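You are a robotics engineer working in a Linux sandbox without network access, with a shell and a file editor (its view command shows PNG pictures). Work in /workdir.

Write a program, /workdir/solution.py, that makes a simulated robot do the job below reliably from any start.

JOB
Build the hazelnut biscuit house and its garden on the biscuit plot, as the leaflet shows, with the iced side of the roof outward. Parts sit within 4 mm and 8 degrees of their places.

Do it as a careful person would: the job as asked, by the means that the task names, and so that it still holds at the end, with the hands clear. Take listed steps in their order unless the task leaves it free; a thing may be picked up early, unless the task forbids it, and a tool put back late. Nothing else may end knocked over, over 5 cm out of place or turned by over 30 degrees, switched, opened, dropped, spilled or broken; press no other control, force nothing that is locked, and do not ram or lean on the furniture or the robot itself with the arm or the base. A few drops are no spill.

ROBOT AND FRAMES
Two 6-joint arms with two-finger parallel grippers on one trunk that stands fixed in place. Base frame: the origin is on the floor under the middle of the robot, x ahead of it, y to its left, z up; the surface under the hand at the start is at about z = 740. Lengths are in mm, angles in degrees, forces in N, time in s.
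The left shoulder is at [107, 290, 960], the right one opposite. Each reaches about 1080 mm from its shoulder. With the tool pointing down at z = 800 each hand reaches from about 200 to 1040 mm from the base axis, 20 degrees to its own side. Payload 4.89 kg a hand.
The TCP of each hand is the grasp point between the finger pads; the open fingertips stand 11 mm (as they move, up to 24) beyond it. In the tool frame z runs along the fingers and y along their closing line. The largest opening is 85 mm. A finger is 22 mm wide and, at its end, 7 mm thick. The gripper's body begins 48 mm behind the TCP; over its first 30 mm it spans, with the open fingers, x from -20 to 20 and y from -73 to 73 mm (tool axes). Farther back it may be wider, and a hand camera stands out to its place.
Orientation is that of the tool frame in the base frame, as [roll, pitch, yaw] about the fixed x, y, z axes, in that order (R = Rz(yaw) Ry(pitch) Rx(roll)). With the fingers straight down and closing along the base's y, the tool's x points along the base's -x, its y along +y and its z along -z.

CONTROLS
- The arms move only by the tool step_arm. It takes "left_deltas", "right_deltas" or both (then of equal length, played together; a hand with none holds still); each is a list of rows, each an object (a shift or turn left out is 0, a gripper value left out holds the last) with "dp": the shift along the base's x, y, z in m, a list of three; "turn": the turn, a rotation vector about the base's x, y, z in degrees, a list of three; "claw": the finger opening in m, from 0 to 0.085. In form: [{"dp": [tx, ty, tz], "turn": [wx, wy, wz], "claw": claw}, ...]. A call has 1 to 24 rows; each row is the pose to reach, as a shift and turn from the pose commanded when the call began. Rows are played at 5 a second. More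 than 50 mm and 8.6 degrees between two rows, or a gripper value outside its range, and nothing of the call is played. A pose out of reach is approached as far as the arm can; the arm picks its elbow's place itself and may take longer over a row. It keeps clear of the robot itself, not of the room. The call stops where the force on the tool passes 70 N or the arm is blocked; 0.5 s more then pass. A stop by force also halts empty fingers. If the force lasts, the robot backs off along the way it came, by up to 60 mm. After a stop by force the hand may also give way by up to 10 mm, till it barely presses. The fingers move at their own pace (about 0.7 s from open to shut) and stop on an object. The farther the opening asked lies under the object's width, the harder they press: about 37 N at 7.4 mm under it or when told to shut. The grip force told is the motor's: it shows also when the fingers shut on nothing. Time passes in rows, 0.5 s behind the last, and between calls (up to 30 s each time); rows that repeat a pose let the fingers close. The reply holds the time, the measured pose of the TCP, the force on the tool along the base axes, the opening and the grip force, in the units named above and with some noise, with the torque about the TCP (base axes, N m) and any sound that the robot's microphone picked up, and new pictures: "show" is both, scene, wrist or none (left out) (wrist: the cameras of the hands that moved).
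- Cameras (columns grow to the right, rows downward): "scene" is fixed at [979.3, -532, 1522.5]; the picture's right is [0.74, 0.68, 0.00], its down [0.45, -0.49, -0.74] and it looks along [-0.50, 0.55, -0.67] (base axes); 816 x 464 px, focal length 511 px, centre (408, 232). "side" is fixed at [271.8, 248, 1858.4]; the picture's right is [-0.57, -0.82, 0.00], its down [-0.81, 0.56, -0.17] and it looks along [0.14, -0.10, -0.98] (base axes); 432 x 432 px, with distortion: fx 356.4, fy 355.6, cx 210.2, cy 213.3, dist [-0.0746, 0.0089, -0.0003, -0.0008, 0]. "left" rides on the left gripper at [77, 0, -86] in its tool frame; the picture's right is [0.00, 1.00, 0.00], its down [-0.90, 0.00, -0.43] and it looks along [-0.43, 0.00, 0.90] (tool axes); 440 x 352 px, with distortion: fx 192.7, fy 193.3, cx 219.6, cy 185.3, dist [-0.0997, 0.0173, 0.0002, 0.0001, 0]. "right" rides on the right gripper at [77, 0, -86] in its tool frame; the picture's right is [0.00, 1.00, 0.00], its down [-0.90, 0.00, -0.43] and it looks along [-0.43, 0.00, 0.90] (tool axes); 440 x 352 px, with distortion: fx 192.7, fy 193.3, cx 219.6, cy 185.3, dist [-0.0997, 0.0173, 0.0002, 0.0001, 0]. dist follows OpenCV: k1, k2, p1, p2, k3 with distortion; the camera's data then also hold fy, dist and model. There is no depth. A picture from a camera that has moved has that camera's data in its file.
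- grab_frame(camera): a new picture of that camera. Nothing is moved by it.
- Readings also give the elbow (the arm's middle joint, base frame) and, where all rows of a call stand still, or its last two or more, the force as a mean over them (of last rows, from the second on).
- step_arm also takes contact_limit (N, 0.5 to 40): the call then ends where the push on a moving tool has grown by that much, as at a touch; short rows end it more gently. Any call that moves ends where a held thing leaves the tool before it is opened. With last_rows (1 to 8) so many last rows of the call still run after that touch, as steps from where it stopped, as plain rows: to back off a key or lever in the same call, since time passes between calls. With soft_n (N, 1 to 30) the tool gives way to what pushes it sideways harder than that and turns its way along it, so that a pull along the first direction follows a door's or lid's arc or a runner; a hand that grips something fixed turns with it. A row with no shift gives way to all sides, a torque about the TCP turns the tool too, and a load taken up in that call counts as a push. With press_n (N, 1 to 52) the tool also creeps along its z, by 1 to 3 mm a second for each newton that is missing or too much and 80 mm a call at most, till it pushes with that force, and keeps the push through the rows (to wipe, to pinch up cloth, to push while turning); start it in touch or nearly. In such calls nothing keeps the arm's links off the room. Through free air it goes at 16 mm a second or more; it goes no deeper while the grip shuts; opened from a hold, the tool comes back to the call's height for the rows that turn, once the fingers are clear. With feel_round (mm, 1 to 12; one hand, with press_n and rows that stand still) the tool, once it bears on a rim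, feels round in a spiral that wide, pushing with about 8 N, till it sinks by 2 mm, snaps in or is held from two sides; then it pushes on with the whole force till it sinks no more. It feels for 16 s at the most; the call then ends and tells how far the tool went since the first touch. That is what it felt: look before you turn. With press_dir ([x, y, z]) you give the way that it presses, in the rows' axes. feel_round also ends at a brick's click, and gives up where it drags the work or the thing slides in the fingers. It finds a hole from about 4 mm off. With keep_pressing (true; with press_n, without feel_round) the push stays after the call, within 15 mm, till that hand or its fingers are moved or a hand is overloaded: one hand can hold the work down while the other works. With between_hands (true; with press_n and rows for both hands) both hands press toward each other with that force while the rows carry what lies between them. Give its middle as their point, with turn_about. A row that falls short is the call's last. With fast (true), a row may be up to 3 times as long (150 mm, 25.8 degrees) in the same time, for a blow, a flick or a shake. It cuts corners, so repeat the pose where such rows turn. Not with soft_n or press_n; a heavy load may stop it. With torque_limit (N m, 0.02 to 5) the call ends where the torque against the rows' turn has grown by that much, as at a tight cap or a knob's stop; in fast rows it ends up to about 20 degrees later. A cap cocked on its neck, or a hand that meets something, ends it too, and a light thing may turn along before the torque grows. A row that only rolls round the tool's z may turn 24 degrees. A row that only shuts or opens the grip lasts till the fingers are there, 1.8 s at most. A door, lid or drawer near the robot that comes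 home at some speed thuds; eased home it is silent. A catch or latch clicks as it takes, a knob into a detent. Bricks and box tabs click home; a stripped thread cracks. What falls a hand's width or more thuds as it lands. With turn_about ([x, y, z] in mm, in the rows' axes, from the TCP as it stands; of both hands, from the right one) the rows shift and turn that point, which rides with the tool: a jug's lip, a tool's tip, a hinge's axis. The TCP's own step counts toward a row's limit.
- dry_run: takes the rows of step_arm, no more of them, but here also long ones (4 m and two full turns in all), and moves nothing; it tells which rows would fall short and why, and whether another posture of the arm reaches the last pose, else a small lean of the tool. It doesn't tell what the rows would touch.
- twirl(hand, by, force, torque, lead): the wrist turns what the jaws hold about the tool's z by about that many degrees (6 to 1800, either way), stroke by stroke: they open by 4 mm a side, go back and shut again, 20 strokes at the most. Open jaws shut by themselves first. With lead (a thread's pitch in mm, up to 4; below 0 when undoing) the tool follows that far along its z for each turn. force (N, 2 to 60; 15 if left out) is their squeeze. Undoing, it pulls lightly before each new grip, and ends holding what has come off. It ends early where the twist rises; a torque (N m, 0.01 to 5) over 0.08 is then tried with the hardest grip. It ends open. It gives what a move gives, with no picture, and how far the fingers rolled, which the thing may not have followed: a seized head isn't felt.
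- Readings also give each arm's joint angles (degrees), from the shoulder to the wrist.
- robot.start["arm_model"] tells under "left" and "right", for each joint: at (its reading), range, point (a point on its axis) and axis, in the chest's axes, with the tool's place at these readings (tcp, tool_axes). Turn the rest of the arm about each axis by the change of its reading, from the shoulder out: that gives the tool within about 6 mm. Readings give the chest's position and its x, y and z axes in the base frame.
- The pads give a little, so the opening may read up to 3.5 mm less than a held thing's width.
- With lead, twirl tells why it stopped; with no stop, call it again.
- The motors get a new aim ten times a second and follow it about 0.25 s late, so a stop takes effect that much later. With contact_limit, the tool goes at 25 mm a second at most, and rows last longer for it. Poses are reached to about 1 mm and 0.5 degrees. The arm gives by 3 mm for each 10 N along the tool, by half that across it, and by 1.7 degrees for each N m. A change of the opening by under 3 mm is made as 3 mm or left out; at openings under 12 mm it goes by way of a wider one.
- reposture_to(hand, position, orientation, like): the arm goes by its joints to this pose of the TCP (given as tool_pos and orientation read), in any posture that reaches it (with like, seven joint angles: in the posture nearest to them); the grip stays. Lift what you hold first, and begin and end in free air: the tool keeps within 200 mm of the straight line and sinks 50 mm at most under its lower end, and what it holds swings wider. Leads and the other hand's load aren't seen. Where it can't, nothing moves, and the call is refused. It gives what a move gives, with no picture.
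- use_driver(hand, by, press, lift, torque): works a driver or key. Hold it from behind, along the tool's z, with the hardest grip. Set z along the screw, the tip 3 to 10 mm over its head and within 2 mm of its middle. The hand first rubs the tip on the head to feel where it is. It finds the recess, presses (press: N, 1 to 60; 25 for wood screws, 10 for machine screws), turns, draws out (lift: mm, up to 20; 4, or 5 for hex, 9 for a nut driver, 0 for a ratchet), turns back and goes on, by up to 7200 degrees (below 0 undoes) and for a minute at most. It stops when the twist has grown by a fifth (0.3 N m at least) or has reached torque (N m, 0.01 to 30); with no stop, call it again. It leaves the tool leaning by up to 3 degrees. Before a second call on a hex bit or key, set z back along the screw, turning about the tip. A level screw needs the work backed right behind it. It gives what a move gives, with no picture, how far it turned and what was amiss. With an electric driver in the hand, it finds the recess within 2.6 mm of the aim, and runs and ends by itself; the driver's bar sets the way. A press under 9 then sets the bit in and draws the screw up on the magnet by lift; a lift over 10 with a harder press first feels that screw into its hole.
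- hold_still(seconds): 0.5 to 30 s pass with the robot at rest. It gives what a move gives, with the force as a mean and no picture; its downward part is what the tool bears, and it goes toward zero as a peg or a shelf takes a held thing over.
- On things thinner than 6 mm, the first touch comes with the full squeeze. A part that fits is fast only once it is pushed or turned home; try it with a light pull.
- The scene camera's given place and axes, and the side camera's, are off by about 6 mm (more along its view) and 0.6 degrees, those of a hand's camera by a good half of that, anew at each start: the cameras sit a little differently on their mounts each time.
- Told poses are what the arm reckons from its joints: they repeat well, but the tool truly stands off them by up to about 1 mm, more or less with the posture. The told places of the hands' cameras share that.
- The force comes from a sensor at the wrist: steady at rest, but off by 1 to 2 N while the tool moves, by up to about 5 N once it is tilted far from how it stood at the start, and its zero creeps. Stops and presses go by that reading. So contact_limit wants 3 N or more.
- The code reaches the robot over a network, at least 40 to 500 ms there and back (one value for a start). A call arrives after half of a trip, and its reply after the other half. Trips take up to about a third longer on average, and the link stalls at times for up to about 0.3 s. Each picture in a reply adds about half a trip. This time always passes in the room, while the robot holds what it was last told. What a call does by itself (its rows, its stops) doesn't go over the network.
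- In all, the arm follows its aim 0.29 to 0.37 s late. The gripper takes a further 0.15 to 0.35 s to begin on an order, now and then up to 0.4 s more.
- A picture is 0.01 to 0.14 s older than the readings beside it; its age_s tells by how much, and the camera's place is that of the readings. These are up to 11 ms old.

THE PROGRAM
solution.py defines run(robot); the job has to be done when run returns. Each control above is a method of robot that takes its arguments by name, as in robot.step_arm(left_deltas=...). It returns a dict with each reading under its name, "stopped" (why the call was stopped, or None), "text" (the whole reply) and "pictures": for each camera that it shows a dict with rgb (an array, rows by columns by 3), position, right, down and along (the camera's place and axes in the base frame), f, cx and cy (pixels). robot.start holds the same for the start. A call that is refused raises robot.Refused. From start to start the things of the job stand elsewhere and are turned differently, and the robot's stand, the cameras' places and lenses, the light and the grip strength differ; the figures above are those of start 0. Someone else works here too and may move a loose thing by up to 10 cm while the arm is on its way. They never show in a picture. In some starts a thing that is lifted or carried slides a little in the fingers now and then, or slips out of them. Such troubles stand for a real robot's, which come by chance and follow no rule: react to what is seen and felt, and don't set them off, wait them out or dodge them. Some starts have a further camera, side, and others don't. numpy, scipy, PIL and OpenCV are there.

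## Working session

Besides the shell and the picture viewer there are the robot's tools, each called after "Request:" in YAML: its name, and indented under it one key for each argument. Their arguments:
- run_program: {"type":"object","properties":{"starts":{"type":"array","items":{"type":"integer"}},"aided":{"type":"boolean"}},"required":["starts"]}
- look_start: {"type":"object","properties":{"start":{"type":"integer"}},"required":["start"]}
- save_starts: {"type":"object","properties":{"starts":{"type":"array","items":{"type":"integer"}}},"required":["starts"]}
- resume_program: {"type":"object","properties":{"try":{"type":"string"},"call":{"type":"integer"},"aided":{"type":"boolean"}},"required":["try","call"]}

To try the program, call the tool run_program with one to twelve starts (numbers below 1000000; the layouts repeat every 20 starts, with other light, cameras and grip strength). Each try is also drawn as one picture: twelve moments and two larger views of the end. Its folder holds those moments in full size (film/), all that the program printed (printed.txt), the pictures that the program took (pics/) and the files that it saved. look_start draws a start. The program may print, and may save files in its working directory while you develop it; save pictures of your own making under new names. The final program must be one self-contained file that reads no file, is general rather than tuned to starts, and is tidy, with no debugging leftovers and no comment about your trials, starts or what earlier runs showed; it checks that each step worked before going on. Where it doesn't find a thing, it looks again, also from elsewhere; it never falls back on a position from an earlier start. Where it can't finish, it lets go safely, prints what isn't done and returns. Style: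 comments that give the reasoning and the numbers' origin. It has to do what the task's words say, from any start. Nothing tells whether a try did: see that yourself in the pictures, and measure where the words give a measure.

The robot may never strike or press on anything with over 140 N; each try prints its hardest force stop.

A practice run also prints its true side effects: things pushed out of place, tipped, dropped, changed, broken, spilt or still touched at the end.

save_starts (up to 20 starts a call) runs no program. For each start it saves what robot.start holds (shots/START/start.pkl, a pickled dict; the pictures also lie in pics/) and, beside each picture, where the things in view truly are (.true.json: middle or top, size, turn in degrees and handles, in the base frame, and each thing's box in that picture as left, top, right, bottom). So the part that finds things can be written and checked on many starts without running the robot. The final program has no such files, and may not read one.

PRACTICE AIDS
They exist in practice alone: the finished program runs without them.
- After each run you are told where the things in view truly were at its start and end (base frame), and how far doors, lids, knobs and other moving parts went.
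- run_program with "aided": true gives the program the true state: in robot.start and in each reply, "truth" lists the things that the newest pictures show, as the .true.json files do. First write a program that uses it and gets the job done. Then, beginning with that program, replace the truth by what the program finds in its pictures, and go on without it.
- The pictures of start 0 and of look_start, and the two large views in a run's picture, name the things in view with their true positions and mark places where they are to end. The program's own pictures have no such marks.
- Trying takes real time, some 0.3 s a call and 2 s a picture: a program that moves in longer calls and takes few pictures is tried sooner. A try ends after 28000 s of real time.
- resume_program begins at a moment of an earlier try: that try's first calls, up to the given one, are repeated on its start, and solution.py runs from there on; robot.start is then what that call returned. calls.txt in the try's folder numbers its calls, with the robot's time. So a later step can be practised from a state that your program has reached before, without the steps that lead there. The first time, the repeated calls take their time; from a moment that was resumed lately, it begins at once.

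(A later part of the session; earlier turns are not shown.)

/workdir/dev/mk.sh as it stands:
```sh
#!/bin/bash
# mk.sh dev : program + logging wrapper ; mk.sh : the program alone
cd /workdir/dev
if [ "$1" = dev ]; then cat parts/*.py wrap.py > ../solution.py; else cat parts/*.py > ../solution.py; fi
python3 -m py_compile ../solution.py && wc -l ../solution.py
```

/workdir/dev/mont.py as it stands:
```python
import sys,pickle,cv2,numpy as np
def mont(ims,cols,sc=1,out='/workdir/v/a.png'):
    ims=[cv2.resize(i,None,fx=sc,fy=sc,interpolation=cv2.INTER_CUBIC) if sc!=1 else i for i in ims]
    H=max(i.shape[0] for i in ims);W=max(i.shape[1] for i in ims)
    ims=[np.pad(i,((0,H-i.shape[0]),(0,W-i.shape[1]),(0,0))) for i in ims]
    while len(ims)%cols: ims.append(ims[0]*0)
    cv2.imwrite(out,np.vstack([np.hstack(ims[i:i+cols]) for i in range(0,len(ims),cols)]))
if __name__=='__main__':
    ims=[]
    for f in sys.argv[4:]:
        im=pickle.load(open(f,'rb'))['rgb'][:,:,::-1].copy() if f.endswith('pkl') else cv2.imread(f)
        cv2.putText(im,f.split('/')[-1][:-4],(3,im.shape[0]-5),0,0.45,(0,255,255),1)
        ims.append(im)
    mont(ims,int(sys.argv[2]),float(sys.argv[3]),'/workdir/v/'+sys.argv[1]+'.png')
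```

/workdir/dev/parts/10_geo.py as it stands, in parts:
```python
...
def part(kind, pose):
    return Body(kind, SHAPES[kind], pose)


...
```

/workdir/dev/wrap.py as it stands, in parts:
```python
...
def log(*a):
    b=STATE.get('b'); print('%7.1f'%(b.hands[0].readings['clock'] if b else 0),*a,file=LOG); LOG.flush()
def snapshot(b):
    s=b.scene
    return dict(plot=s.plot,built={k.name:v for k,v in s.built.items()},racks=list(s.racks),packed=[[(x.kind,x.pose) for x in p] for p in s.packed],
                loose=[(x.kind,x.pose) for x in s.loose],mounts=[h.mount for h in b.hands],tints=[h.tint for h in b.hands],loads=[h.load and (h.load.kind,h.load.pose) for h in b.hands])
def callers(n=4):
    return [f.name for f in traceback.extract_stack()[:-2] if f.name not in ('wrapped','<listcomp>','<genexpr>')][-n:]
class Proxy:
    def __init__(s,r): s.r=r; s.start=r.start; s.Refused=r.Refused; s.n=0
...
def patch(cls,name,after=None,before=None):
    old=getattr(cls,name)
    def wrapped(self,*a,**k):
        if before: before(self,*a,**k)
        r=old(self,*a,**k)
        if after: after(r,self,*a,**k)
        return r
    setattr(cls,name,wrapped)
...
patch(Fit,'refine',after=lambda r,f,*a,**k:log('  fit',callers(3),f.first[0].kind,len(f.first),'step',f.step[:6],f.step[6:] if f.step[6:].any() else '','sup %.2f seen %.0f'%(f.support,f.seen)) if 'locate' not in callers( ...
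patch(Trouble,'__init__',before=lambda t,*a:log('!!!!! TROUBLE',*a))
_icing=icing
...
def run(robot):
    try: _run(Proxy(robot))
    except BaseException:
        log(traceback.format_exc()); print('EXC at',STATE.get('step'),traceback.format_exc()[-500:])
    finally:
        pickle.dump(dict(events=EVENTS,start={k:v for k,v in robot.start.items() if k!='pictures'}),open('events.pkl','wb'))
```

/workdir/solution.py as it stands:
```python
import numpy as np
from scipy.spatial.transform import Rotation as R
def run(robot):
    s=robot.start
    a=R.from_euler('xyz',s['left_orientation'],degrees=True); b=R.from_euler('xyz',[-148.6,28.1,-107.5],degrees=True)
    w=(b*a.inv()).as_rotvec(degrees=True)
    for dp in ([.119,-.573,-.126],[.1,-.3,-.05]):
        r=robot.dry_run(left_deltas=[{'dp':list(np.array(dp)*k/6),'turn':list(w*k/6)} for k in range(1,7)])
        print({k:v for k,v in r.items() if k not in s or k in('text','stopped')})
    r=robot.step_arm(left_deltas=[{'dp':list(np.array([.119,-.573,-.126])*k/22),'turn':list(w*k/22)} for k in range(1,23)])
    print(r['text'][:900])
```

```bash
cd /workdir/dev/parts; cat 78_choose.py 80_build.py
```

```text
# ----------------------------------------------------------------------------- choosing holds

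Hold = collections.namedtuple("Hold", "merit hand grasp tool")


def best_first(holds):
    return sorted(holds, key=lambda hold: -hold.merit)


class Planner(Eyes):
    def __init__(self, robot):
        super().__init__(robot)
        self.failed = []                            # tool poses at which a pick has failed

    def placings(self, step):
        """The holds that fit at a part's place, with room to let go."""
        scene, holds = self.scene, []
        target, obstacles = part(step.kind, scene.plot @ step.release), scene.obstacles()
        for grasp, flip in itertools.product(placing_grasps(step), symmetries(target)):
            tool = target.pose @ flip @ grasp.pose
            if tool[2, 2] > -0.5:
                continue
            room = min(obstacles.clearance(tool, grasp.width + slack) for slack in (0, step.slack))
            eye = carry(inverse(scene.plot) @ tool, (90, 0, 0))     # over the plot it sees more of it
            for hand in self.hands:
                if room >= 0 and self.usable(hand, tool, grasp.width, obstacles, 0):
                    merit = (grasp.merit + min(room, 4) - np.linalg.norm(eye[:2]) / 100
                             - hand.strain(tool, moved(tool, (0, 0, step.entry + 45))))
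                    holds += [Hold(merit, hand, grasp, tool)] * bool(np.isfinite(merit))
        return best_first(holds)

    def picks(self, body, grasps):
        """The holds, of those given with their turned twins, that fit on a part where it is: (given, hold)."""
        obstacles, picks = self.scene.obstacles([body]), []
        for given, flip in itertools.product(grasps, symmetries(body)):
            grasp = given.turned(flip)
            tool = body.pose @ grasp.pose
            if tool[2, 2] > -0.45 or obstacles.clearance(tool, grasp.width) < 0.3:
                continue
            down, *above = (obstacles.clearance(grasp.backed(tool, by), grasp.open) for by in (0, 4, 18, 35))
            if min(down, *above) < 0.3:
                continue
            failures = sum(abs(tool - old)[:3, :3].max() < 0.15 and np.linalg.norm((tool - old)[:3, 3]) < 8
                           for old in self.failed)
            for hand in self.hands:
                if self.usable(hand, tool, grasp.open, obstacles, 0):
                    merit = (min(*above, 4) - 3 * failures + hand.sign * tool[1, 3] / 200
                             - hand.strain(tool, grasp.backed(tool, 60)))
                    picks += [(given, Hold(merit, hand, grasp, tool))] * bool(np.isfinite(merit))
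        return picks

    def direct(self, bodies, placings):
        """The best spare part that one hand can both pick and place: (part, pick, placing), or None."""
        choices = []
        for body in bodies:
            for given, pick in self.picks(body, list(dict.fromkeys(placing.grasp for placing in placings))):
                for placing in (p for p in placings if p.grasp is given and p.hand is pick.hand):
                    way = pick.hand.stance(placing.tool) - pick.hand.stance(pick.tool)
                    effort = (np.linalg.norm(way[:2]) + 3 * abs(way[5])) / 200
                    choices.append((placing.merit + pick.merit - effort, body, pick, placing))
        return max(choices, key=lambda choice: choice[0])[1:] if choices else None

    def relay(self, body, placings):
        """How one hand picks up a fallen part and the other takes it over: (pick, give, take, placing), or None."""
        picks = best_first(pick._replace(merit=pick.merit + pick.grasp.merit - 4 * pick.tool[2, 2])
                           for _, pick in self.picks(body, rescue_grasps(body.kind)))
        pairs = [(pick, placing.grasp.turned(flip), placing) for pick in picks[:60] for placing in placings[:40]
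                 for flip in symmetries(body) if pick.hand is not placing.hand]
        pairs = [(pick, grasp, placing) for pick, grasp, placing in pairs
                 if -0.75 < pick.grasp.pose[:3, 2] @ grasp.pose[:3, 2] < 0.7]        # 45 to 140 degrees apart
        pairs.sort(key=lambda pair: -pair[0].merit - pair[2].merit / 2)
        room = functools.lru_cache(None)(room_beside)
        for least in (6, 3):
            fitting = (pair for pair in pairs[:2500] if room(pair[0].grasp, pair[1]) >= least)
            for pick, grasp, placing in itertools.islice(fitting, 12):
                pose = self.meeting(body, pick, grasp, placing)
                if pose is not None:
                    return (pick, pick._replace(tool=pose @ pick.grasp.pose),
                            Hold(0, placing.hand, grasp, pose @ grasp.pose), placing)
        return None

    def meeting(self, body, pick, grasp, placing):
        """The part's pose for a handover: low over a free spot, each hand leaning in from its own side."""
        giver, taker, obstacles = pick.hand, placing.hand, self.scene.obstacles([body])
        heights, hazard = obstacles.heights(15), obstacles.hazards()
        a, b = pick.grasp.pose[:3, 2], grasp.pose[:3, 2]
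        middle, across = unit(a + b), unit(a - b)
        own = frame(body.shape.centre, np.c_[across, np.cross(middle, across), middle])
        upright = frame(axes=[[0, taker.sign, 0], [taker.sign, 0, 0], [0, 0, -1]])
        outline = thinned(body.shape.points, 80)
        cloud = np.vstack([outline] + [carry(g.pose, gripper_points(g.open)[::4]) for g in (pick.grasp, grasp)])
        spots, options = grid(np.arange(380, 760, 40), span(400, 40), [0]), []
        for roll, pitch, yaw in itertools.product(span(15, 15), span(20, 20), span(70, 35)):
            pose = turn(z=yaw) @ turn(roll) @ turn(y=pitch) @ upright @ inverse(own)
            points = carry(pose, cloud) + spots[:, None]
            cells = obstacles.cells(points)
            lifts = (heights[cells] + 22 - points[..., 2]).max(1)
            costs = ((lifts + points[:, :80, 2].min(1) - TABLE) / 25 + hazard[cells][:, :80].mean(1)
                     + cdist(spots[:, :2], [pick.tool[:2, 3], placing.tool[:2, 3]]).sum(1) / 300
                     + (abs(roll) + abs(pitch) + abs(yaw) / 2) / 40)
            options += [(costs[k], moved(pose, spots[k] + (0, 0, lifts[k]))) for k in np.argsort(costs)[:30]]
        for _, pose in sorted(options, key=lambda option: option[0])[:500:2]:
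            give, take = pose @ pick.grasp.pose, pose @ grasp.pose
            if (giver.strain(give) < 3 and taker.strain(take) < 3 and self.apart(taker, take, give) > 20
                    and all(self.usable(hand, tool @ shift(z=-back), 40, obstacles, 8)
                            for hand, tool in ((giver, give), (taker, take)) for back in (0, 100))
                    and self.can_meet(giver, give, taker, take)):
                return pose
        return None

    def can_meet(self, giver, give, taker, take):
        """Asks the robot whether its parked arms can come to these poses, one after the other."""
        def line(hand, pose):
            return list(stance_poses(np.linspace(hand.stance(), hand.stance(pose), 9)[1:]))

        first = line(giver, give) + [give] * 9
        second = [taker.pose] * 8 + line(taker, take @ shift(z=-70)) + [take]
        return "fall short" not in self.robot.dry_run(**giver.rows(first), **taker.rows(second))["text"]


def room_beside(give, take):
    """The least gap between two hands on one part, as the one comes and the other leaves."""
    def gap(standing, width, moving, ways):
        hand = [Body("hand", shape, standing.pose) for shape in gripper_shapes(round(width))]
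        near = Obstacles(hand, -1e4, np.zeros((1, 3)))
        return min(near.clearance(moving.backed(moving.pose, by), moving.open) for by in ways)

    least = gap(give, give.width, take, (0,))
    return least if least < 3 else min(least, gap(give, give.width, take, (15, 35)),
                                       gap(take, take.width, give, (0, 12, 30)))


# ----------------------------------------------------------------------------- building

# Where to try, across and along the pads, after landing on a rim.  Slots are 1 mm wider than the
# panels and their tabs are chamfered lengthwise; the rods have half a millimetre all round.
PANEL_PROBES = [(0, 0), (0, 0), (0.7, 0), (-0.7, 0), (0, 1.2), (0, -1.2), (1.4, 0), (-1.4, 0), (0.9, 1.5),
                (-0.9, -1.5), (0.9, -1.5), (-0.9, 1.5), (2.1, 0), (-2.1, 0), (0, 3), (0, -3), (0, 0)]
ROD_PROBES = [(0, 0), (0, 1.1), (0, -1.1), (0.9, 0.55), (-0.9, -0.55), (0.9, -0.55), (-0.9, 0.55), (0, 0),
              *ring(0, 0, 2.0, 10), (0, 0), *ring(0, 0, 3.0, 14)]
UP = np.array([0, 0, 1.0])


class Builder(Planner):
    def grip(self, hand, kind, grasp):
        """Closes the jaws a little more at each try, till they hold the part lightly.

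        Biscuit dents from 28 N on and the wafer rods from about half of that.  Asked 1.7 mm under
        a thing's width the jaws give 5 to 19 N; within a millimetre of it, 3 to 6 N.
        """
        under, enough = (0.8, 2.5) if kind in RODS else (1.7, 3.5)
        while under < 5:
            hand.fingers(grasp.width - under)
            if hand.squeeze > enough:
                return grasp.width - 4.5 < hand.opening < grasp.width + 2
            under += 0.2 if hand.squeeze > 1 else 0.7
            hand.fingers(grasp.open)
        return False

    def seize(self, hold, body):
        """Looks closely at a part, in a rack, loose or in the other hand, then comes down on it and grips it."""
        scene, (_, hand, grasp, tool) = self.scene, hold
        screens = self.other(hand).bodies()[1:] if self.other(hand).load else []
        rack, entry = scene.rack_of(body)
        views = self.close_views(hand, tool, grasp.open)
        self.failed.append(tool)
        fit = self.fit_spare(views, body, screens) if views else None
        if fit is None or fit.support < 0.3:
            if fit is None or screens or (rack is not None and self.rack_has_moved(rack)):
                raise Trouble(f"the {body.kind} is not seen where it should be")
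            raise Astray(f"the {body.kind} is not where it was", body)
        seen, obstacles = body.at(fit.pose), scene.among(scene.bodies([body]) + screens)
        if body.kind == "roof" and entry is not None and icing(views, seen, obstacles.bodies) < -0.05:
            entry.pose = entry.pose @ turn(z=180)
            raise Trouble("the roof panel faces the other way")
        if body in scene.loose:
            body.pose = seen.pose = settled(seen, obstacles).pose
        tool = seen.pose @ grasp.pose
        if obstacles.clearance(tool, grasp.open) < -1:
            raise Trouble(f"there is no room for the fingers at the {body.kind}")
        above = grasp.backed(tool, grasp.stand_off(body.kind))
        if screens:
            hand.straight(above @ shift(z=-15), above, claw=grasp.open)
        else:
            self.travel(hand, above, grasp.open)
        hand.feel((tool, 20), limit=5)
        if np.linalg.norm((hand.pose - tool)[:3, 3]) > 2:
            hand.straight(above)
            raise Trouble(f"the fingers met something on their way to the {body.kind}")
        if not self.grip(hand, body.kind, grasp):
            hand.fingers(grasp.open)
            hand.straight(above)
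            raise Trouble(f"the {body.kind} was not gripped")
        self.failed.pop()
        # The pads square the part up; only within their plane does it stay as it stood.
        meant = inverse(grasp.pose)
        by, spin = between(meant, inverse(hand.pose) @ seen.pose)
        hand.load, hand.home = part(body.kind, moved(meant, by * (1, 0, 1), spin * (0, 1, 0))), hand.pose
        scene.take(body)

    def pick(self, hold, body):
        """Grips a part and lifts it: straight up, unless it lies under something."""
        hand, loose = hold.hand, body in self.scene.loose
        self.seize(hold, body)
        obstacles, points = self.scene.obstacles(), carry(hand.held.pose, body.shape.points)

        def room(way):
            return way[2] + sum(min(3.0, obstacles.clearance(moved(hand.pose, by * way), hand.opening),
                                    *(other.distance(points + by * way).min() for other in obstacles.bodies))
                                for by in (5, 12, 22, 35))

        ways = [UP, -hand.pose[:3, 2]] + [unit(np.append(aside, 1)) for aside in ring(0, 0, 1, 8)]
        hand.straight(moved(hand.pose, (max(ways, key=room) if loose else UP) * max(hand.depth + 13, 30)), speed=60)

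    def hand_over(self, give, take):
        giver = give.hand
        self.bring(giver, give.tool)
        self.seize(take, giver.held)
        giver.fingers(give.grasp.open)
        clear = give.grasp.backed(giver.pose, give.grasp.stand_off(take.hand.load.kind) + 10)
        giver.straight(clear, clear @ shift(z=-70), speed=80)

    def fetch(self, step):
        """Gets a spare part into a hand so that it can be placed; fallen ones first, as they lie in the way."""
        scene, placings = self.scene, self.placings(step)
        spares = [body for body in scene.spares() if body.kind == step.kind]
        for group in [[body] for body in spares if body in scene.loose] + [spares]:
            choice = self.direct(group, placings)
            if choice is not None:
                body, pick, placing = choice
                self.pick(pick, body)
                return placing
            if group and group[0] in scene.loose:
                for hand in self.hands:
                    self.park(hand)
                choice = self.relay(group[0], placings)
                if choice is not None:
                    pick, give, take, placing = choice
                    self.pick(pick, group[0])
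                    self.hand_over(give, take)
                    return placing
        raise Trouble(f"no hold fits on the {step.kind}")

    def insert(self, hand, step, target):
        """Lowers the held part into its place; where it lands on a rim, it tries a little to the side."""
        out, shut, guessed = self.scene.plot[:3, :3] @ step.way_out, hand.opening, 0.0
        # The camera of the other hand can tell how a panel sits in the fingers, but the dark door
        # hardly shows against them.
        watched = step.kind not in RODS and step.kind != "door"

        def left():
            # A roof panel that lands on its pegs gives way by prying the jaws apart, 2.4 mm for each one.
            pried = 2.4 * max(hand.opening - shut, 0) if step.kind == "roof" else 0
            return (hand.held.pose - target)[:3, 3] @ out + pried

        for a, b in ROD_PROBES if step.kind in RODS else PANEL_PROBES:
            goal = target @ inverse(hand.load.pose)
            goal = moved(goal, a * goal[:3, 1] + b * unit(np.cross(goal[:3, 1], out)))
            # Slowly where the rim would be met, since a hard touch pushes the part up between the pads.
            hand.feel((moved(goal, out * (step.entry + 3)), 20), (moved(goal, out * (step.entry - 2.5)), 5),
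                      (moved(goal, -out * (1.5 + min(abs(guessed), 3))), 12), limit=3)
            if left() < min(2.0, step.entry / 4) or step.entry == 0:
                return
            if step.kind == "roof":
                hand.straight(moved(hand.pose, out * (step.entry + 4)), speed=40)
                self.watch(hand)
                continue
            measured = watched and self.watch(hand)
            if not measured and left() > step.entry - 2.5:
                # Taken for the rim, the touch tells how far the part has slid.
                guessed += left() - step.entry
                hand.load.pose = inverse(hand.pose) @ moved(hand.held.pose, out * (step.entry - left()))
            elif 2 < left() < step.entry - 2.5:
                hand.feel((moved(hand.pose, -out * (left() + 1)), 10), limit=8)
                if measured:
                    self.watch(hand)
            if left() < 2.5:
                return
            hand.straight(moved(hand.pose, out * max(step.entry + 3 - left(), 12)), speed=40)
        raise Trouble(f"the {step.name} does not go in")

    def let_go(self, hand, slack):
        depth = hand.depth
        hand.fingers(hand.opening + slack)
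        hand.straight(hand.pose @ shift(z=-depth - 12), speed=40)

    def put_down(self, hand):
        """Sets a held part down where it was gripped, or under that spot, and counts it as lost."""
        try:
            hand.straight(moved(hand.pose, UP * (hand.depth + 20)), speed=60)
            self.bring(hand, moved(hand.home, UP * 40))
        except Astray:
            raise
        except Trouble as trouble:
            print(f"Setting the {hand.load.kind} down where the hand is: {trouble}.")
        lowest = carry(hand.held.pose, hand.load.shape.points)[:, 2].min()
        hand.feel((moved(hand.pose, UP * (TABLE - lowest)), 15), limit=3)
        self.scene.lost.append(hand.held)
        self.let_go(hand, 7)

    def free_hands(self):
        for hand in self.hands:
            if hand.load is not None:
                self.put_down(hand)
        for hand in self.hands:
            if hand.opening < 78:
                hand.fingers(hand.opening + 5)
            self.back_off(hand)

    def build(self, step):
        scene, plan = self.scene, step.after(self.scene.built)
        _, hand, grasp, tool = self.fetch(plan)
        # The symmetric twin of the place that suits this hold, and the part as that twin sees it.
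        target = inverse(scene.plot) @ tool @ inverse(grasp.pose)
        hand.load.pose = min((hand.load.pose @ flip for flip in symmetries(hand.load)),
                             key=lambda pose: abs((pose @ grasp.pose)[:3, :3] - np.eye(3)).sum())
        above = scene.plot[:3, :3] @ step.way_out * (plan.entry + max(hand.depth + 5, 16))
        self.bring(hand, moved(scene.plot @ target @ inverse(hand.load.pose), above))
        if not self.sight_plot([hand.view()], [hand.held]):
            self.put_down(hand)
            self.seek_plot()
            raise Trouble("the plot was not where it should be")
        self.insert(hand, plan, scene.plot @ target)
        tool = hand.pose
        self.let_go(hand, plan.slack)
        scene.built[step] = step.place
        self.review(self.close_views(hand, tool, grasp.open), step)

    def work(self):
        """Does the leaflet's steps in their order; a part that falls is found and picked up again."""
        scene, troubles, upset, reviews = self.scene, collections.Counter(), False, 0
        searches = collections.Counter()
        while True:
            step = next((step for step in STEPS if step not in scene.built), None)
            try:
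                if upset:
                    self.free_hands()
                    upset = False
                if scene.lost:
                    searches[scene.lost[-1]] += 1
                    if searches[scene.lost[-1]] > 3:
                        return
                    self.find(scene.lost[-1], searches[scene.lost[-1]] - 1)
                elif step is not None:
                    troubles[step] += 1
                    if troubles[step] > 10:
                        return
                    self.build(step)
                elif reviews < 2:
                    reviews += 1
                    views = self.look_about(carry(scene.plot, (0, 0, 30)), 270, 38, 45 * reviews)
                    self.sight_plot(views)
                    self.review(views)
                    if not scene.lost:
                        return
                else:
                    return
            except Trouble as trouble:
                print(f"{'Review' if step is None else step.name.capitalize()}: {trouble}.")
                if isinstance(trouble, Astray):
                    scene.mislay(trouble.body)
                troubles["freeing"] += upset
                if troubles["freeing"] > 10:
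                    return
                upset = True


def run(robot):
    builder = Builder(robot)
    try:
        builder.survey()
        builder.work()
        for hand in builder.hands:
            builder.park(hand)
    except Trouble as trouble:
        print(f"Stopped: {trouble}.")
    missing = [step.name for step in STEPS if step not in builder.scene.built]
    print("Not done: " + ", ".join(missing) + "." if missing else "The house and its garden are built.")
```

```bash
cd /workdir/dev; cat dv.py; echo ------; cat sm.py; echo -----; cat lg.sh; echo -----; cat show.py; echo ----; cat sub.py; echo; cat t8.py; ls ../runs
```

```text
import sys,glob,pickle,json,time
import numpy as np, cv2
np.set_printoptions(precision=2,suppress=True,linewidth=170)
_src=''.join(open(f).read() for f in sorted(glob.glob('/workdir/dev/parts/*.py')))
exec(compile(_src,'/workdir/dev/all.py','exec'))
open('/workdir/dev/all.py','w').write(_src)
sys.path.insert(0,'/workdir/dev')
from mont import mont
def L(f): return pickle.load(open(f if f.startswith('/') else '/workdir/runs/'+f+'.pkl','rb'))
def toolpose(r,h): return frame(r[h+'_tool_pos'],Rotation.from_euler('xyz',r[h+'_orientation'],degrees=True).as_matrix())
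def oldview(f,mounts=None):
    p=L(f); r=p['reading']
    h=min(('left','right'),key=lambda h:np.linalg.norm(carry(toolpose(r,h),[77,0,-86])-p['position']))
    v=View(p,np.eye(4) if mounts is None else mounts[h],[(toolpose(r,h),r[h+'_gripper_width'])]); v.hand=h; v.reading=r; v.truth=p.get('truth')
    return v
def canvas(v,sc=3,mask=False):
    im=np.clip(v.rgb,0,255).astype(np.uint8)[:,:,::-1].copy()
    if mask: im[v.clear<.5,0]=140
    return cv2.resize(im,None,fx=sc,fy=sc,interpolation=cv2.INTER_CUBIC)
def dots(im,uv,sc=3,col=(255,0,0),r=1):
    for u in uv:
        if abs(u).max()<2000: cv2.circle(im,tuple(int(x) for x in np.round(((u+.5)*sc-.5)*16)),r*16,col,-1,cv2.LINE_AA,4)
def wire(im,v,b,others=(),sc=3,col=(255,0,0)):
    P=carry(b.pose,b.shape.points); o=v.pose[:3,3]; d=P-o; n=np.linalg.norm(d,axis=1)
    dep,_=first_hits([b]+[x for x in others if x is not b],o,d/n[:,None])
    dots(im,v.project(P[dep>n-2]),sc,col)
def rect(v,T,ur,vr,S=5,g=10):
    a,b=np.meshgrid(np.arange(ur[0],ur[1],1/S),np.arange(vr[1],vr[0],-1/S))
    m=v.project(carry(T,np.stack([a,b,0*a],-1))).astype(np.float32)
    im=cv2.remap(np.clip(v.rgb,0,255).astype(np.uint8)[:,:,::-1],m,None,cv2.INTER_LANCZOS4)
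    if g:
        ov=im.copy()
        for x in range(int(np.ceil(ur[0]/g))*g,ur[1],g): cv2.line(ov,(int((x-ur[0])*S),0),(int((x-ur[0])*S),im.shape[0]),(255,0,0),1)
        for y in range(int(np.ceil(vr[0]/g))*g,vr[1],g): cv2.line(ov,(0,int((vr[1]-y)*S)),(im.shape[1],int((vr[1]-y)*S)),(255,0,0),1)
        im=cv2.addWeighted(im,.7,ov,.3,0)
        for x in range(int(np.ceil(ur[0]/(2*g)))*2*g,ur[1],2*g): cv2.putText(im,str(x),(int((x-ur[0])*S)+2,12),0,.4,(0,0,255))
        for y in range(int(np.ceil(vr[0]/(2*g)))*2*g,vr[1],2*g): cv2.putText(im,str(y),(2,int((vr[1]-y)*S)-2),0,.4,(0,0,255))
    return im
def truthframes(truth):
    g=lambda n:sorted([np.array(t['centre']) for t in truth if t['name']==n],key=lambda c:c[0])
    w=g('biscuit wall')[0];gw=g('window gable')[0]
    ya=np.degrees(np.arctan2(gw[1]-w[1],gw[0]-w[0])); ca=(w+gw)/2
    cr=g('fir tree crown'); po=g('gate post')
    cc=(cr[0]+cr[1])/2
    d=cc-po[0]; yb=np.degrees(np.arctan2(d[1],d[0])-np.arctan2(-80,255))
    pl=[t for t in truth if t['name']=='biscuit plot'][0]
    return shift(*pl['centre'][:2],760)@turn(z=pl['yaw']),shift(ca[0],ca[1],748)@turn(z=ya),shift(cc[0],cc[1],748)@turn(z=yb)@shift(-127.5)
def truthof(s): return json.load(open(glob.glob(f'/workdir/shots/{s%20}/pics/*scene.true.json')[0]))['things']
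def rackparts(A,B):
    S=lambda x,y,z: shift(x,y,z)@turn(z=-90)
    a=[('wall',S(-127.5,0,9)),('wall',S(-76.5,0,9)),('roof',S(-25.5,0,48.5)),('roof',S(25.5,0,48.5)),('doorway gable',S(76.5,0,0)),('window gable',S(127.5,0,0)),('chimney',S(97,-102,9))]
    b=[('roll',shift(-127.5,-32,16)@turn(90)),('door',S(-76.5,-35,9)),('post',S(-127.5,80,9)),('post',S(-76.5,80,9))]+[(k,S(x,y,z)) for k,x,z in (('fence',-25.5,9),('fence',25.5,9),('foot',76.5,9),('crown',127.5,0)) for y in (-50,50)]
    return [part(k,A@T) for k,T in a],[part(k,B@T) for k,T in b]
def pixrays(v,step=1):
    H,W=v.rgb.shape[:2]; uv=grid(np.arange(0,H,step),np.arange(0,W,step))[:,::-1]
    K=np.array([[v.focal[0],0,v.middle[0]],[0,v.focal[1],v.middle[1]],[0,0,1]])
    n=cv2.undistortPointsIter(np.ascontiguousarray(uv).reshape(-1,1,2),K,v.distortion,None,None,(3,30,1e-9)).reshape(-1,2)
    return unit(np.c_[n,np.ones(len(n))])@v.pose[:3,:3].T,(len(range(0,H,step)),len(range(0,W,step)))
class Ev:
    """recorded pictures of a run with the builder's state"""
    def __init__(s,run):
        d=pickle.load(open(glob.glob(f'/workdir/runs/{run}/events.pkl')[0],'rb')); s.ev=d['events']; s.start=d['start']
    def view(s,i,mount=None):
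        e=s.ev[i]; p=dict(e['picture']); p['rgb']=cv2.imdecode(np.frombuffer(p['rgb'],np.uint8),1); h=e['cam']; r=e['readings']
        if h not in('left','right'): return View(p)
        k=int(h=='left')
        v=View(p,e['state']['mounts'][k] if mount is None else mount,[(toolpose(r,h),r[h+'_gripper_width'])],e['state']['tints'][k]); v.tool=toolpose(r,h); v.hand=h
        ld=e['state']['loads'][k]; v.load=ld and part(ld[0],v.tool@ld[1]); v.truth=e['truth']; v.e=e
        return v
    def scene(s,i):
        st=s.ev[i]['state']; sc=Scene(); sc.plot=st['plot']; sc.racks=list(st['racks'])
        sc.built={[x for x in STEPS if x.name==k][0]:v for k,v in st['built'].items()}
        sc.packed=[[part(*x) for x in p] for p in st['packed']]; sc.loose=[part(*x) for x in st['loose']]
        return sc
    def draw(s,i,sc=2,wires=True,mask=False):
        v=s.view(i); im=canvas(v,sc,mask); bs=s.scene(i).bodies()+([v.load] if getattr(v,'load',None) else [])
        if wires:
            for b in bs:
                if b.kind not in('rack','board'): wire(im,v,b,bs,sc,(255,0,0))
        cv2.putText(im,f"{i} {s.ev[i]['step']} {s.ev[i]['by'][-3:-1]}",(5,18),0,.55,(0,0,255),2)
        return im
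def sheet(ims,cols,name):
    h=max(i.shape[0] for i in ims); w=max(i.shape[1] for i in ims); rows=(len(ims)+cols-1)//cols
    out=np.zeros((rows*h,cols*w,3),np.uint8)
    for k,i in enumerate(ims): out[k//cols*h:k//cols*h+i.shape[0],k%cols*w:k%cols*w+i.shape[1]]=i
    cv2.imwrite(f'/workdir/v/{name}.png',out)
def put(h,pose,w):
    j=np.zeros(7); j[h.real]=h.solve(pose)
    h.readings.update({h.side+'_tool_pos':pose[:3,3],h.side+'_orientation':Rotation.from_matrix(pose[:3,:3]).as_euler('xyz',degrees=True),h.side+'_gripper_width':w,h.side+'_joint angles':j})
class Fake:
    def __init__(s,start): s.start=start
def builder(E,i):
    b=Builder(Fake(E.start)); b.scene=E.scene(i); b.hands[0].readings.update(E.ev[i]['readings']); st=E.ev[i]['state']
    for h,m,t,l in zip(b.hands,st['mounts'],st['tints'],st['loads']): h.mount=m; h.tint=t; h.load=l and part(*l)
    return b
------
# sm.py run... : one line per step
import sys,re,glob
for r in sys.argv[1:]:
  for d in sorted(glob.glob('/workdir/runs/'+r)):
    out=d.split('/')[-1]
    for l in open(d+'/log.txt'):
        m=re.search(r'===== (.*)',l)
        if m: out+='\n%s %s:'%(l.split()[0].split('.')[0],m.group(1)); continue
        m=re.search(r"fit \[(.*?)\] (.*?) (\d+) step \[(.*?)\].*sup (\S+) seen (\d+)",l)
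        if m and '\n' in out:
            v=[float(x) for x in m.group(4).split()]
            tag={'plot':'P'}.get(m.group(2),'W' if 'watch' in m.group(1) else 'f')
            big=max(map(abs,v))>(1.5)
            out+=' %s(%s%s/%s)'%(tag,','.join('%.0f'%x if abs(x)>9 else '%.1f'%x for x in v).replace('-0.0','0').replace('0.0','0')+' ' if big else '',m.group(5).lstrip('0'),m.group(6)); continue
        m=re.search(r'grip/fingers.* w (\S+) (\S+)',l)
        if m and float(m.group(1))<19: out+=' g%s|%.0f'%(m.group(1),float(m.group(2))); continue
        m=re.search(r'#(\d+) (.) (\S*)feel/follow.* F \[(.*?)\] w \S+ \S+ (.*)',l)
        if m and (m.group(5).strip() or 'insert' in m.group(3)): out+=' %s%s%s'%(m.group(2),'ins' if 'insert' in m.group(3) else m.group(3),'!%.0f'%float(m.group(4).split()[2]) if m.group(5).strip() else ''); continue
        m=re.search(r'(TROUBLE|NOTE) (.*)',l)
        if m: out+=' <<%s>>'%m.group(2)
    print(out)
-----
#!/bin/bash
# lg.sh run from to : compact log between two step names
sed -n "/===== $2/,/===== ${3:-NOTHING}/p" /workdir/runs/$1/log.txt | grep -vE "^ *(File|~|\^|[a-z_]+[.( =])" | sed -E "s/\[ +/[/g; s/ +/ /g; s#/along/follow##; s#/follow##; s/\{'contact_limit': ([0-9.]+)\}/L\1/; s/'//g" | cut -c1-${W:-190}
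-----
# show.py run cols scale wires(0/1) i j k ...
from dv import *
E=Ev(sys.argv[1]); sheet([E.draw(int(i),int(sys.argv[3]),int(sys.argv[4])) for i in sys.argv[5:]],int(sys.argv[2]),'a')
----
def sub(f,a,b):
    f='/workdir/dev/parts/'+f
    s=open(f).read(); assert a in s,(f,a); open(f,'w').write(s.replace(a,b,1))
def cut(f,a,b,new):
    f='/workdir/dev/parts/'+f
    s=open(f).read(); i=s.index(a); j=s.index(b,i) if b else len(s); open(f,'w').write(s[:i]+new+s[j:])

from dv import *
for s in [int(a) for a in sys.argv[1:]]:
    st=pickle.load(open(f'/workdir/shots/{s}/start.pkl','rb'))
    b=Builder(Fake(st)); P,A,B=truthframes(truthof(s)); sc=b.scene; sc.plot=P; sc.racks=[A,B]
    out=[]
    for step in STEPS:
        t=time.time(); plan=step.after(sc.built)
        pl=b.placings(plan); ch=b.direct([x for x in sc.spares() if x.kind==step.kind],pl)
        if ch is None: out.append(f'<<{step.name} NO HOLD {len(pl)}>>'); sc.built[step]=step.place; continue
        body,pick,pl=ch; hand=pick.hand; t1=time.time()-t
        sc.take(body); o=sc.plot[:3,:3]@step.way_out; ob=sc.obstacles()
        nv=[sum(any(b.usable(hand,moved(T@shift(-35,y,-60),(0,0,l)),21,ob,12) for l in (0,15,30,50,80)) for y in (45,-45)) for T in (pick.tool,pl.tool)]
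        try:
            hand.load=part(step.kind,inverse(pl.grasp.pose)); put(hand,pick.tool,pl.grasp.width); put(hand,moved(pick.tool,(0,0,hand.depth+13)),pl.grasp.width)
            way=ob.low_way(hand,moved(pl.tool,o*(plan.entry+max(hand.depth+5,16)))); rows=paced(way,120)
            js=[hand.solve(p) for p in rows]; bad=sum(j is None for j in js)
            out.append('%s%.0f/%d%s'%(hand.side[0],pl.grasp.merit,len(rows),' WARN %s %d %s'%(step.name,bad,nv) if bad or min(nv)<2 else ''))
        except Trouble as e: out.append(f'<<{step.name} {e}>>')
        hand.load=None; sc.built[step]=step.place
    print(s,' '.join(out),'t %.1f'%t1,flush=True)
002_start1
003_start1
004_start1
005_start1
006_start1
006_start21
007_start2
007_start3
007_start4
007_start5
007_start6
007_start7
008_start1
009_start10
009_start11
009_start12
009_start13
009_start14
009_start15
009_start8
009_start9
010_start0
010_start11
010_start3
010_start9
011_start0
011_start3
011_start9
012_start0
012_start13
012_start3
013_start13
013_start9
014_start0
014_start3
014_start9
015_start0
015_start9
016_start3
016_start9
017_start0
017_start3
017_start9
018_start0
018_start1
018_start11
018_start12
018_start13
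018_start2
018_start3
018_start4
018_start5
018_start6
018_start7
018_start9
019_start7
020_start2
```

```bash
cd /workdir/dev; python3 - <<'E'
s=open('wrap.py').read()
s=s.replace("loose=[(x.kind,x.pose) for x in s.loose],","loose=[(x.kind,x.pose) for x in s.loose],lost=[(x.kind,x.pose) for x in s.lost],")
s=s.replace("traceback.format_exc()[-500:]","traceback.format_exc()[-300:]")
s=s.replace("patch(Trouble,'__init__',before=lambda t,*a:log('!!!!! TROUBLE',*a))","patch(Trouble,'__init__',before=lambda t,*a:log('!!!!! TROUBLE',a[0]) if a[0]!='out of reach' or 'direct' not in callers(6) else None)\n_print=print\ndef print(*a,**k):\n    if k: _print(*a,**k)\n    else: log('NOTE',*a); STATE['notes']=STATE.get('notes',0)+1; _print(*a) if STATE['notes']<4 or a[0][:3] in('Not','The','EXC','Sto') and 'is not seen' not in a[0] else None")
open('wrap.py','w').write(s)
s=open('dv.py').read()
s=s.replace("sc.loose=[part(*x) for x in st['loose']]","sc.loose=[part(*x) for x in st['loose']]; sc.lost=[part(*x) for x in st.get('lost',[])]")
s=s.replace("    def __init__(s,start): s.start=start\n","    def __init__(s,start): s.start=start\n    def dry_run(s,**k): return {'text':'ok'}\n    class Refused(Exception): pass\n")
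open('dv.py','w').write(s)
E
./mk.sh dev
```

```text
2124 ../solution.py
```

Request:
run_program:
  starts: [3,9,13]
  aided: true

```text
start 3: the program ran to its end; ended at 394 s after 149 calls; force stops 0; side effects: none; picture: runs/021_start3/film.png
truly, at the start (base frame, mm): biscuit plot middle [515.0, -68.0, 750.0], turned -97.0 degrees; biscuit wall middle [370.0, -409.0, 785.0], turned -82.0 degrees; window gable middle [623.0, -375.0, 808.0], turned -82.0 degrees; roof panel middle [521.0, -389.0, 796.0], turned 74.0 degrees; fir tree foot middle [575.0, 285.0, 775.0], turned -90.0 degrees; fir tree crown middle [626.0, 285.0, 786.0], turned -90.0 degrees; gate post middle [422.0, 315.0, 776.0], turned -90.0 degrees; biscuit wall middle [420.0, -402.0, 785.0], turned -82.0 degrees; doorway gable middle [572.0, -382.0, 808.0], turned -82.0 degrees; roof panel middle [471.0, -395.0, 796.0], turned 74.0 degrees; fir tree foot middle [575.0, 185.0, 775.0], turned -90.0 degrees; fir tree crown middle [626.0, 185.0, 786.0], turned -90.0 degrees; gate post middle [371.0, 315.0, 776.0], turned -90.0 degrees; biscuit fence middle [524.0, 285.0, 768.0], turned -90.0 degrees; biscuit fence middle [524.0, 185.0, 768.0], turned -90.0 degrees; biscuit fence middle [473.0, 285.0, 768.0], turned -90.0 degrees
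truly, at the end (base frame, mm): biscuit plot middle [515.0, -68.0, 750.0], turned -97.0 degrees; biscuit wall middle [536.0, -21.0, 788.0], turned -7.0 degrees; window gable middle [575.0, -75.0, 820.0], turned -98.0 degrees; roof panel middle [521.0, -389.0, 796.0], turned 62.0 degrees; fir tree foot middle [575.0, 285.0, 775.0], turned -90.0 degrees; fir tree crown middle [626.0, 285.0, 786.0], turned -90.0 degrees; gate post middle [422.0, 315.0, 776.0], turned -90.0 degrees; biscuit wall middle [524.0, -116.0, 788.0], turned -7.0 degrees; doorway gable middle [484.0, -63.0, 820.0], turned -97.0 degrees; roof panel middle [471.0, -395.0, 796.0], turned 62.0 degrees; fir tree foot middle [575.0, 185.0, 775.0], turned -90.0 degrees; fir tree crown middle [626.0, 185.0, 786.0], turned -90.0 degrees; gate post middle [371.0, 315.0, 776.0], turned -90.0 degrees; biscuit fence middle [524.0, 285.0, 768.0], turned -90.0 degrees; biscuit fence middle [524.0, 185.0, 768.0], turned -90.0 degrees; biscuit fence middle [473.0, 285.0, 768.0], turned -90.0 degrees
Door: the door slipped out of the fingers.
Door: no hold fits on the door.
Door: no hold fits on the door.
Not done: door, left roof panel, right roof panel, ridge roll, chimney, left fir foot, right fir foot, left fir crown, right fir crown, left side fence, right side fence, left front fence, right front fence, left gate post, right gate post.

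start 9: the program ran to its end; ended at 786 s after 398 calls; force stops 0; side effects: none; picture: runs/021_start9/film.png
truly, at the start (base frame, mm): biscuit plot middle [498.0, -70.0, 750.0], turned -90.0 degrees; biscuit wall middle [369.0, -391.0, 785.0], turned -89.0 degrees; window gable middle [624.0, -385.0, 808.0], turned -89.0 degrees; roof panel middle [522.0, -387.0, 796.0], turned 68.0 degrees; fir tree foot middle [574.0, 285.0, 775.0], turned -90.0 degrees; fir tree crown middle [625.0, 285.0, 786.0], turned -90.0 degrees; gate post middle [421.0, 315.0, 776.0], turned -90.0 degrees; biscuit wall middle [420.0, -389.0, 785.0], turned -89.0 degrees; doorway gable middle [573.0, -386.0, 808.0], turned -89.0 degrees; roof panel middle [471.0, -388.0, 796.0], turned 68.0 degrees; fir tree foot middle [574.0, 185.0, 775.0], turned -90.0 degrees; fir tree crown middle [625.0, 185.0, 786.0], turned -90.0 degrees; gate post middle [370.0, 315.0, 776.0], turned -90.0 degrees; biscuit fence middle [523.0, 285.0, 768.0], turned -90.0 degrees; biscuit fence middle [523.0, 185.0, 768.0], turned -90.0 degrees; biscuit fence middle [472.0, 285.0, 768.0], turned -90.0 degrees
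truly, at the end (base frame, mm): biscuit plot middle [498.0, -70.0, 750.0], turned -90.0 degrees; biscuit wall middle [513.0, -21.0, 788.0], turned 0.0 degrees; window gable middle [560.0, -68.0, 820.0], turned -90.0 degrees; roof panel middle [513.0, -30.0, 847.0], turned -90.0 degrees; fir tree foot middle [558.0, 43.0, 779.0], turned -90.0 degrees; fir tree crown middle [558.0, 44.0, 798.0], turned 0.0 degrees; gate post middle [398.0, -43.0, 778.0], turned -135.0 degrees; biscuit wall middle [513.0, -117.0, 788.0], turned 0.0 degrees; doorway gable middle [467.0, -68.0, 820.0], turned -90.0 degrees; roof panel middle [513.0, -106.0, 847.0], turned 90.0 degrees; fir tree foot middle [558.0, -182.0, 779.0], turned -90.0 degrees; fir tree crown middle [557.0, -181.0, 798.0], turned 0.0 degrees; gate post middle [398.0, -96.0, 778.0], turned -135.0 degrees; biscuit fence middle [398.0, 16.0, 771.0], turned -91.0 degrees; biscuit fence middle [398.0, -155.0, 771.0], turned -90.0 degrees; biscuit fence middle [463.0, 63.0, 771.0], turned 0.0 degrees
The house and its garden are built.

start 13: the program ran to its end; ended at 825 s after 400 calls; force stops 0; side effects: none; picture: runs/021_start13/film.png
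truly, at the start (base frame, mm): biscuit plot middle [613.0, -87.0, 750.0], turned -89.0 degrees; biscuit wall middle [471.0, -348.0, 785.0], turned -90.0 degrees; window gable middle [726.0, -348.0, 808.0], turned -90.0 degrees; roof panel middle [624.0, -348.0, 796.0], turned 67.0 degrees; fir tree foot middle [673.0, 283.0, 775.0], turned -88.0 degrees; fir tree crown middle [724.0, 285.0, 786.0], turned -88.0 degrees; gate post middle [519.0, 308.0, 776.0], turned -88.0 degrees; biscuit wall middle [522.0, -348.0, 785.0], turned -90.0 degrees; doorway gable middle [675.0, -348.0, 808.0], turned -90.0 degrees; roof panel middle [573.0, -348.0, 796.0], turned 67.0 degrees; fir tree foot middle [677.0, 183.0, 775.0], turned -88.0 degrees; fir tree crown middle [728.0, 185.0, 786.0], turned -88.0 degrees; gate post middle [468.0, 306.0, 776.0], turned -88.0 degrees; biscuit fence middle [622.0, 282.0, 768.0], turned -88.0 degrees; biscuit fence middle [626.0, 182.0, 768.0], turned -88.0 degrees; biscuit fence middle [571.0, 280.0, 768.0], turned -88.0 degrees
truly, at the end (base frame, mm): biscuit plot middle [613.0, -87.0, 750.0], turned -89.0 degrees; biscuit wall middle [627.0, -38.0, 788.0], turned -179.0 degrees; window gable middle [674.0, -84.0, 820.0], turned -89.0 degrees; roof panel middle [628.0, -47.0, 847.0], turned -89.0 degrees; fir tree foot middle [671.0, 27.0, 779.0], turned -89.0 degrees; fir tree crown middle [671.0, 27.0, 798.0], turned 1.0 degrees; gate post middle [513.0, -63.0, 778.0], turned -134.0 degrees; biscuit wall middle [629.0, -134.0, 788.0], turned -179.0 degrees; doorway gable middle [582.0, -86.0, 820.0], turned -89.0 degrees; roof panel middle [628.0, -124.0, 847.0], turned 91.0 degrees; fir tree foot middle [675.0, -198.0,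 779.0], turned -89.0 degrees; fir tree crown middle [675.0, -198.0, 798.0], turned 1.0 degrees; gate post middle [514.0, -115.0, 778.0], turned -134.0 degrees; biscuit fence middle [512.0, -4.0, 771.0], turned -89.0 degrees; biscuit fence middle [515.0, -173.0, 771.0], turned -89.0 degrees; biscuit fence middle [580.0, -220.0, 771.0], turned -179.0 degrees
The house and its garden are built.
```

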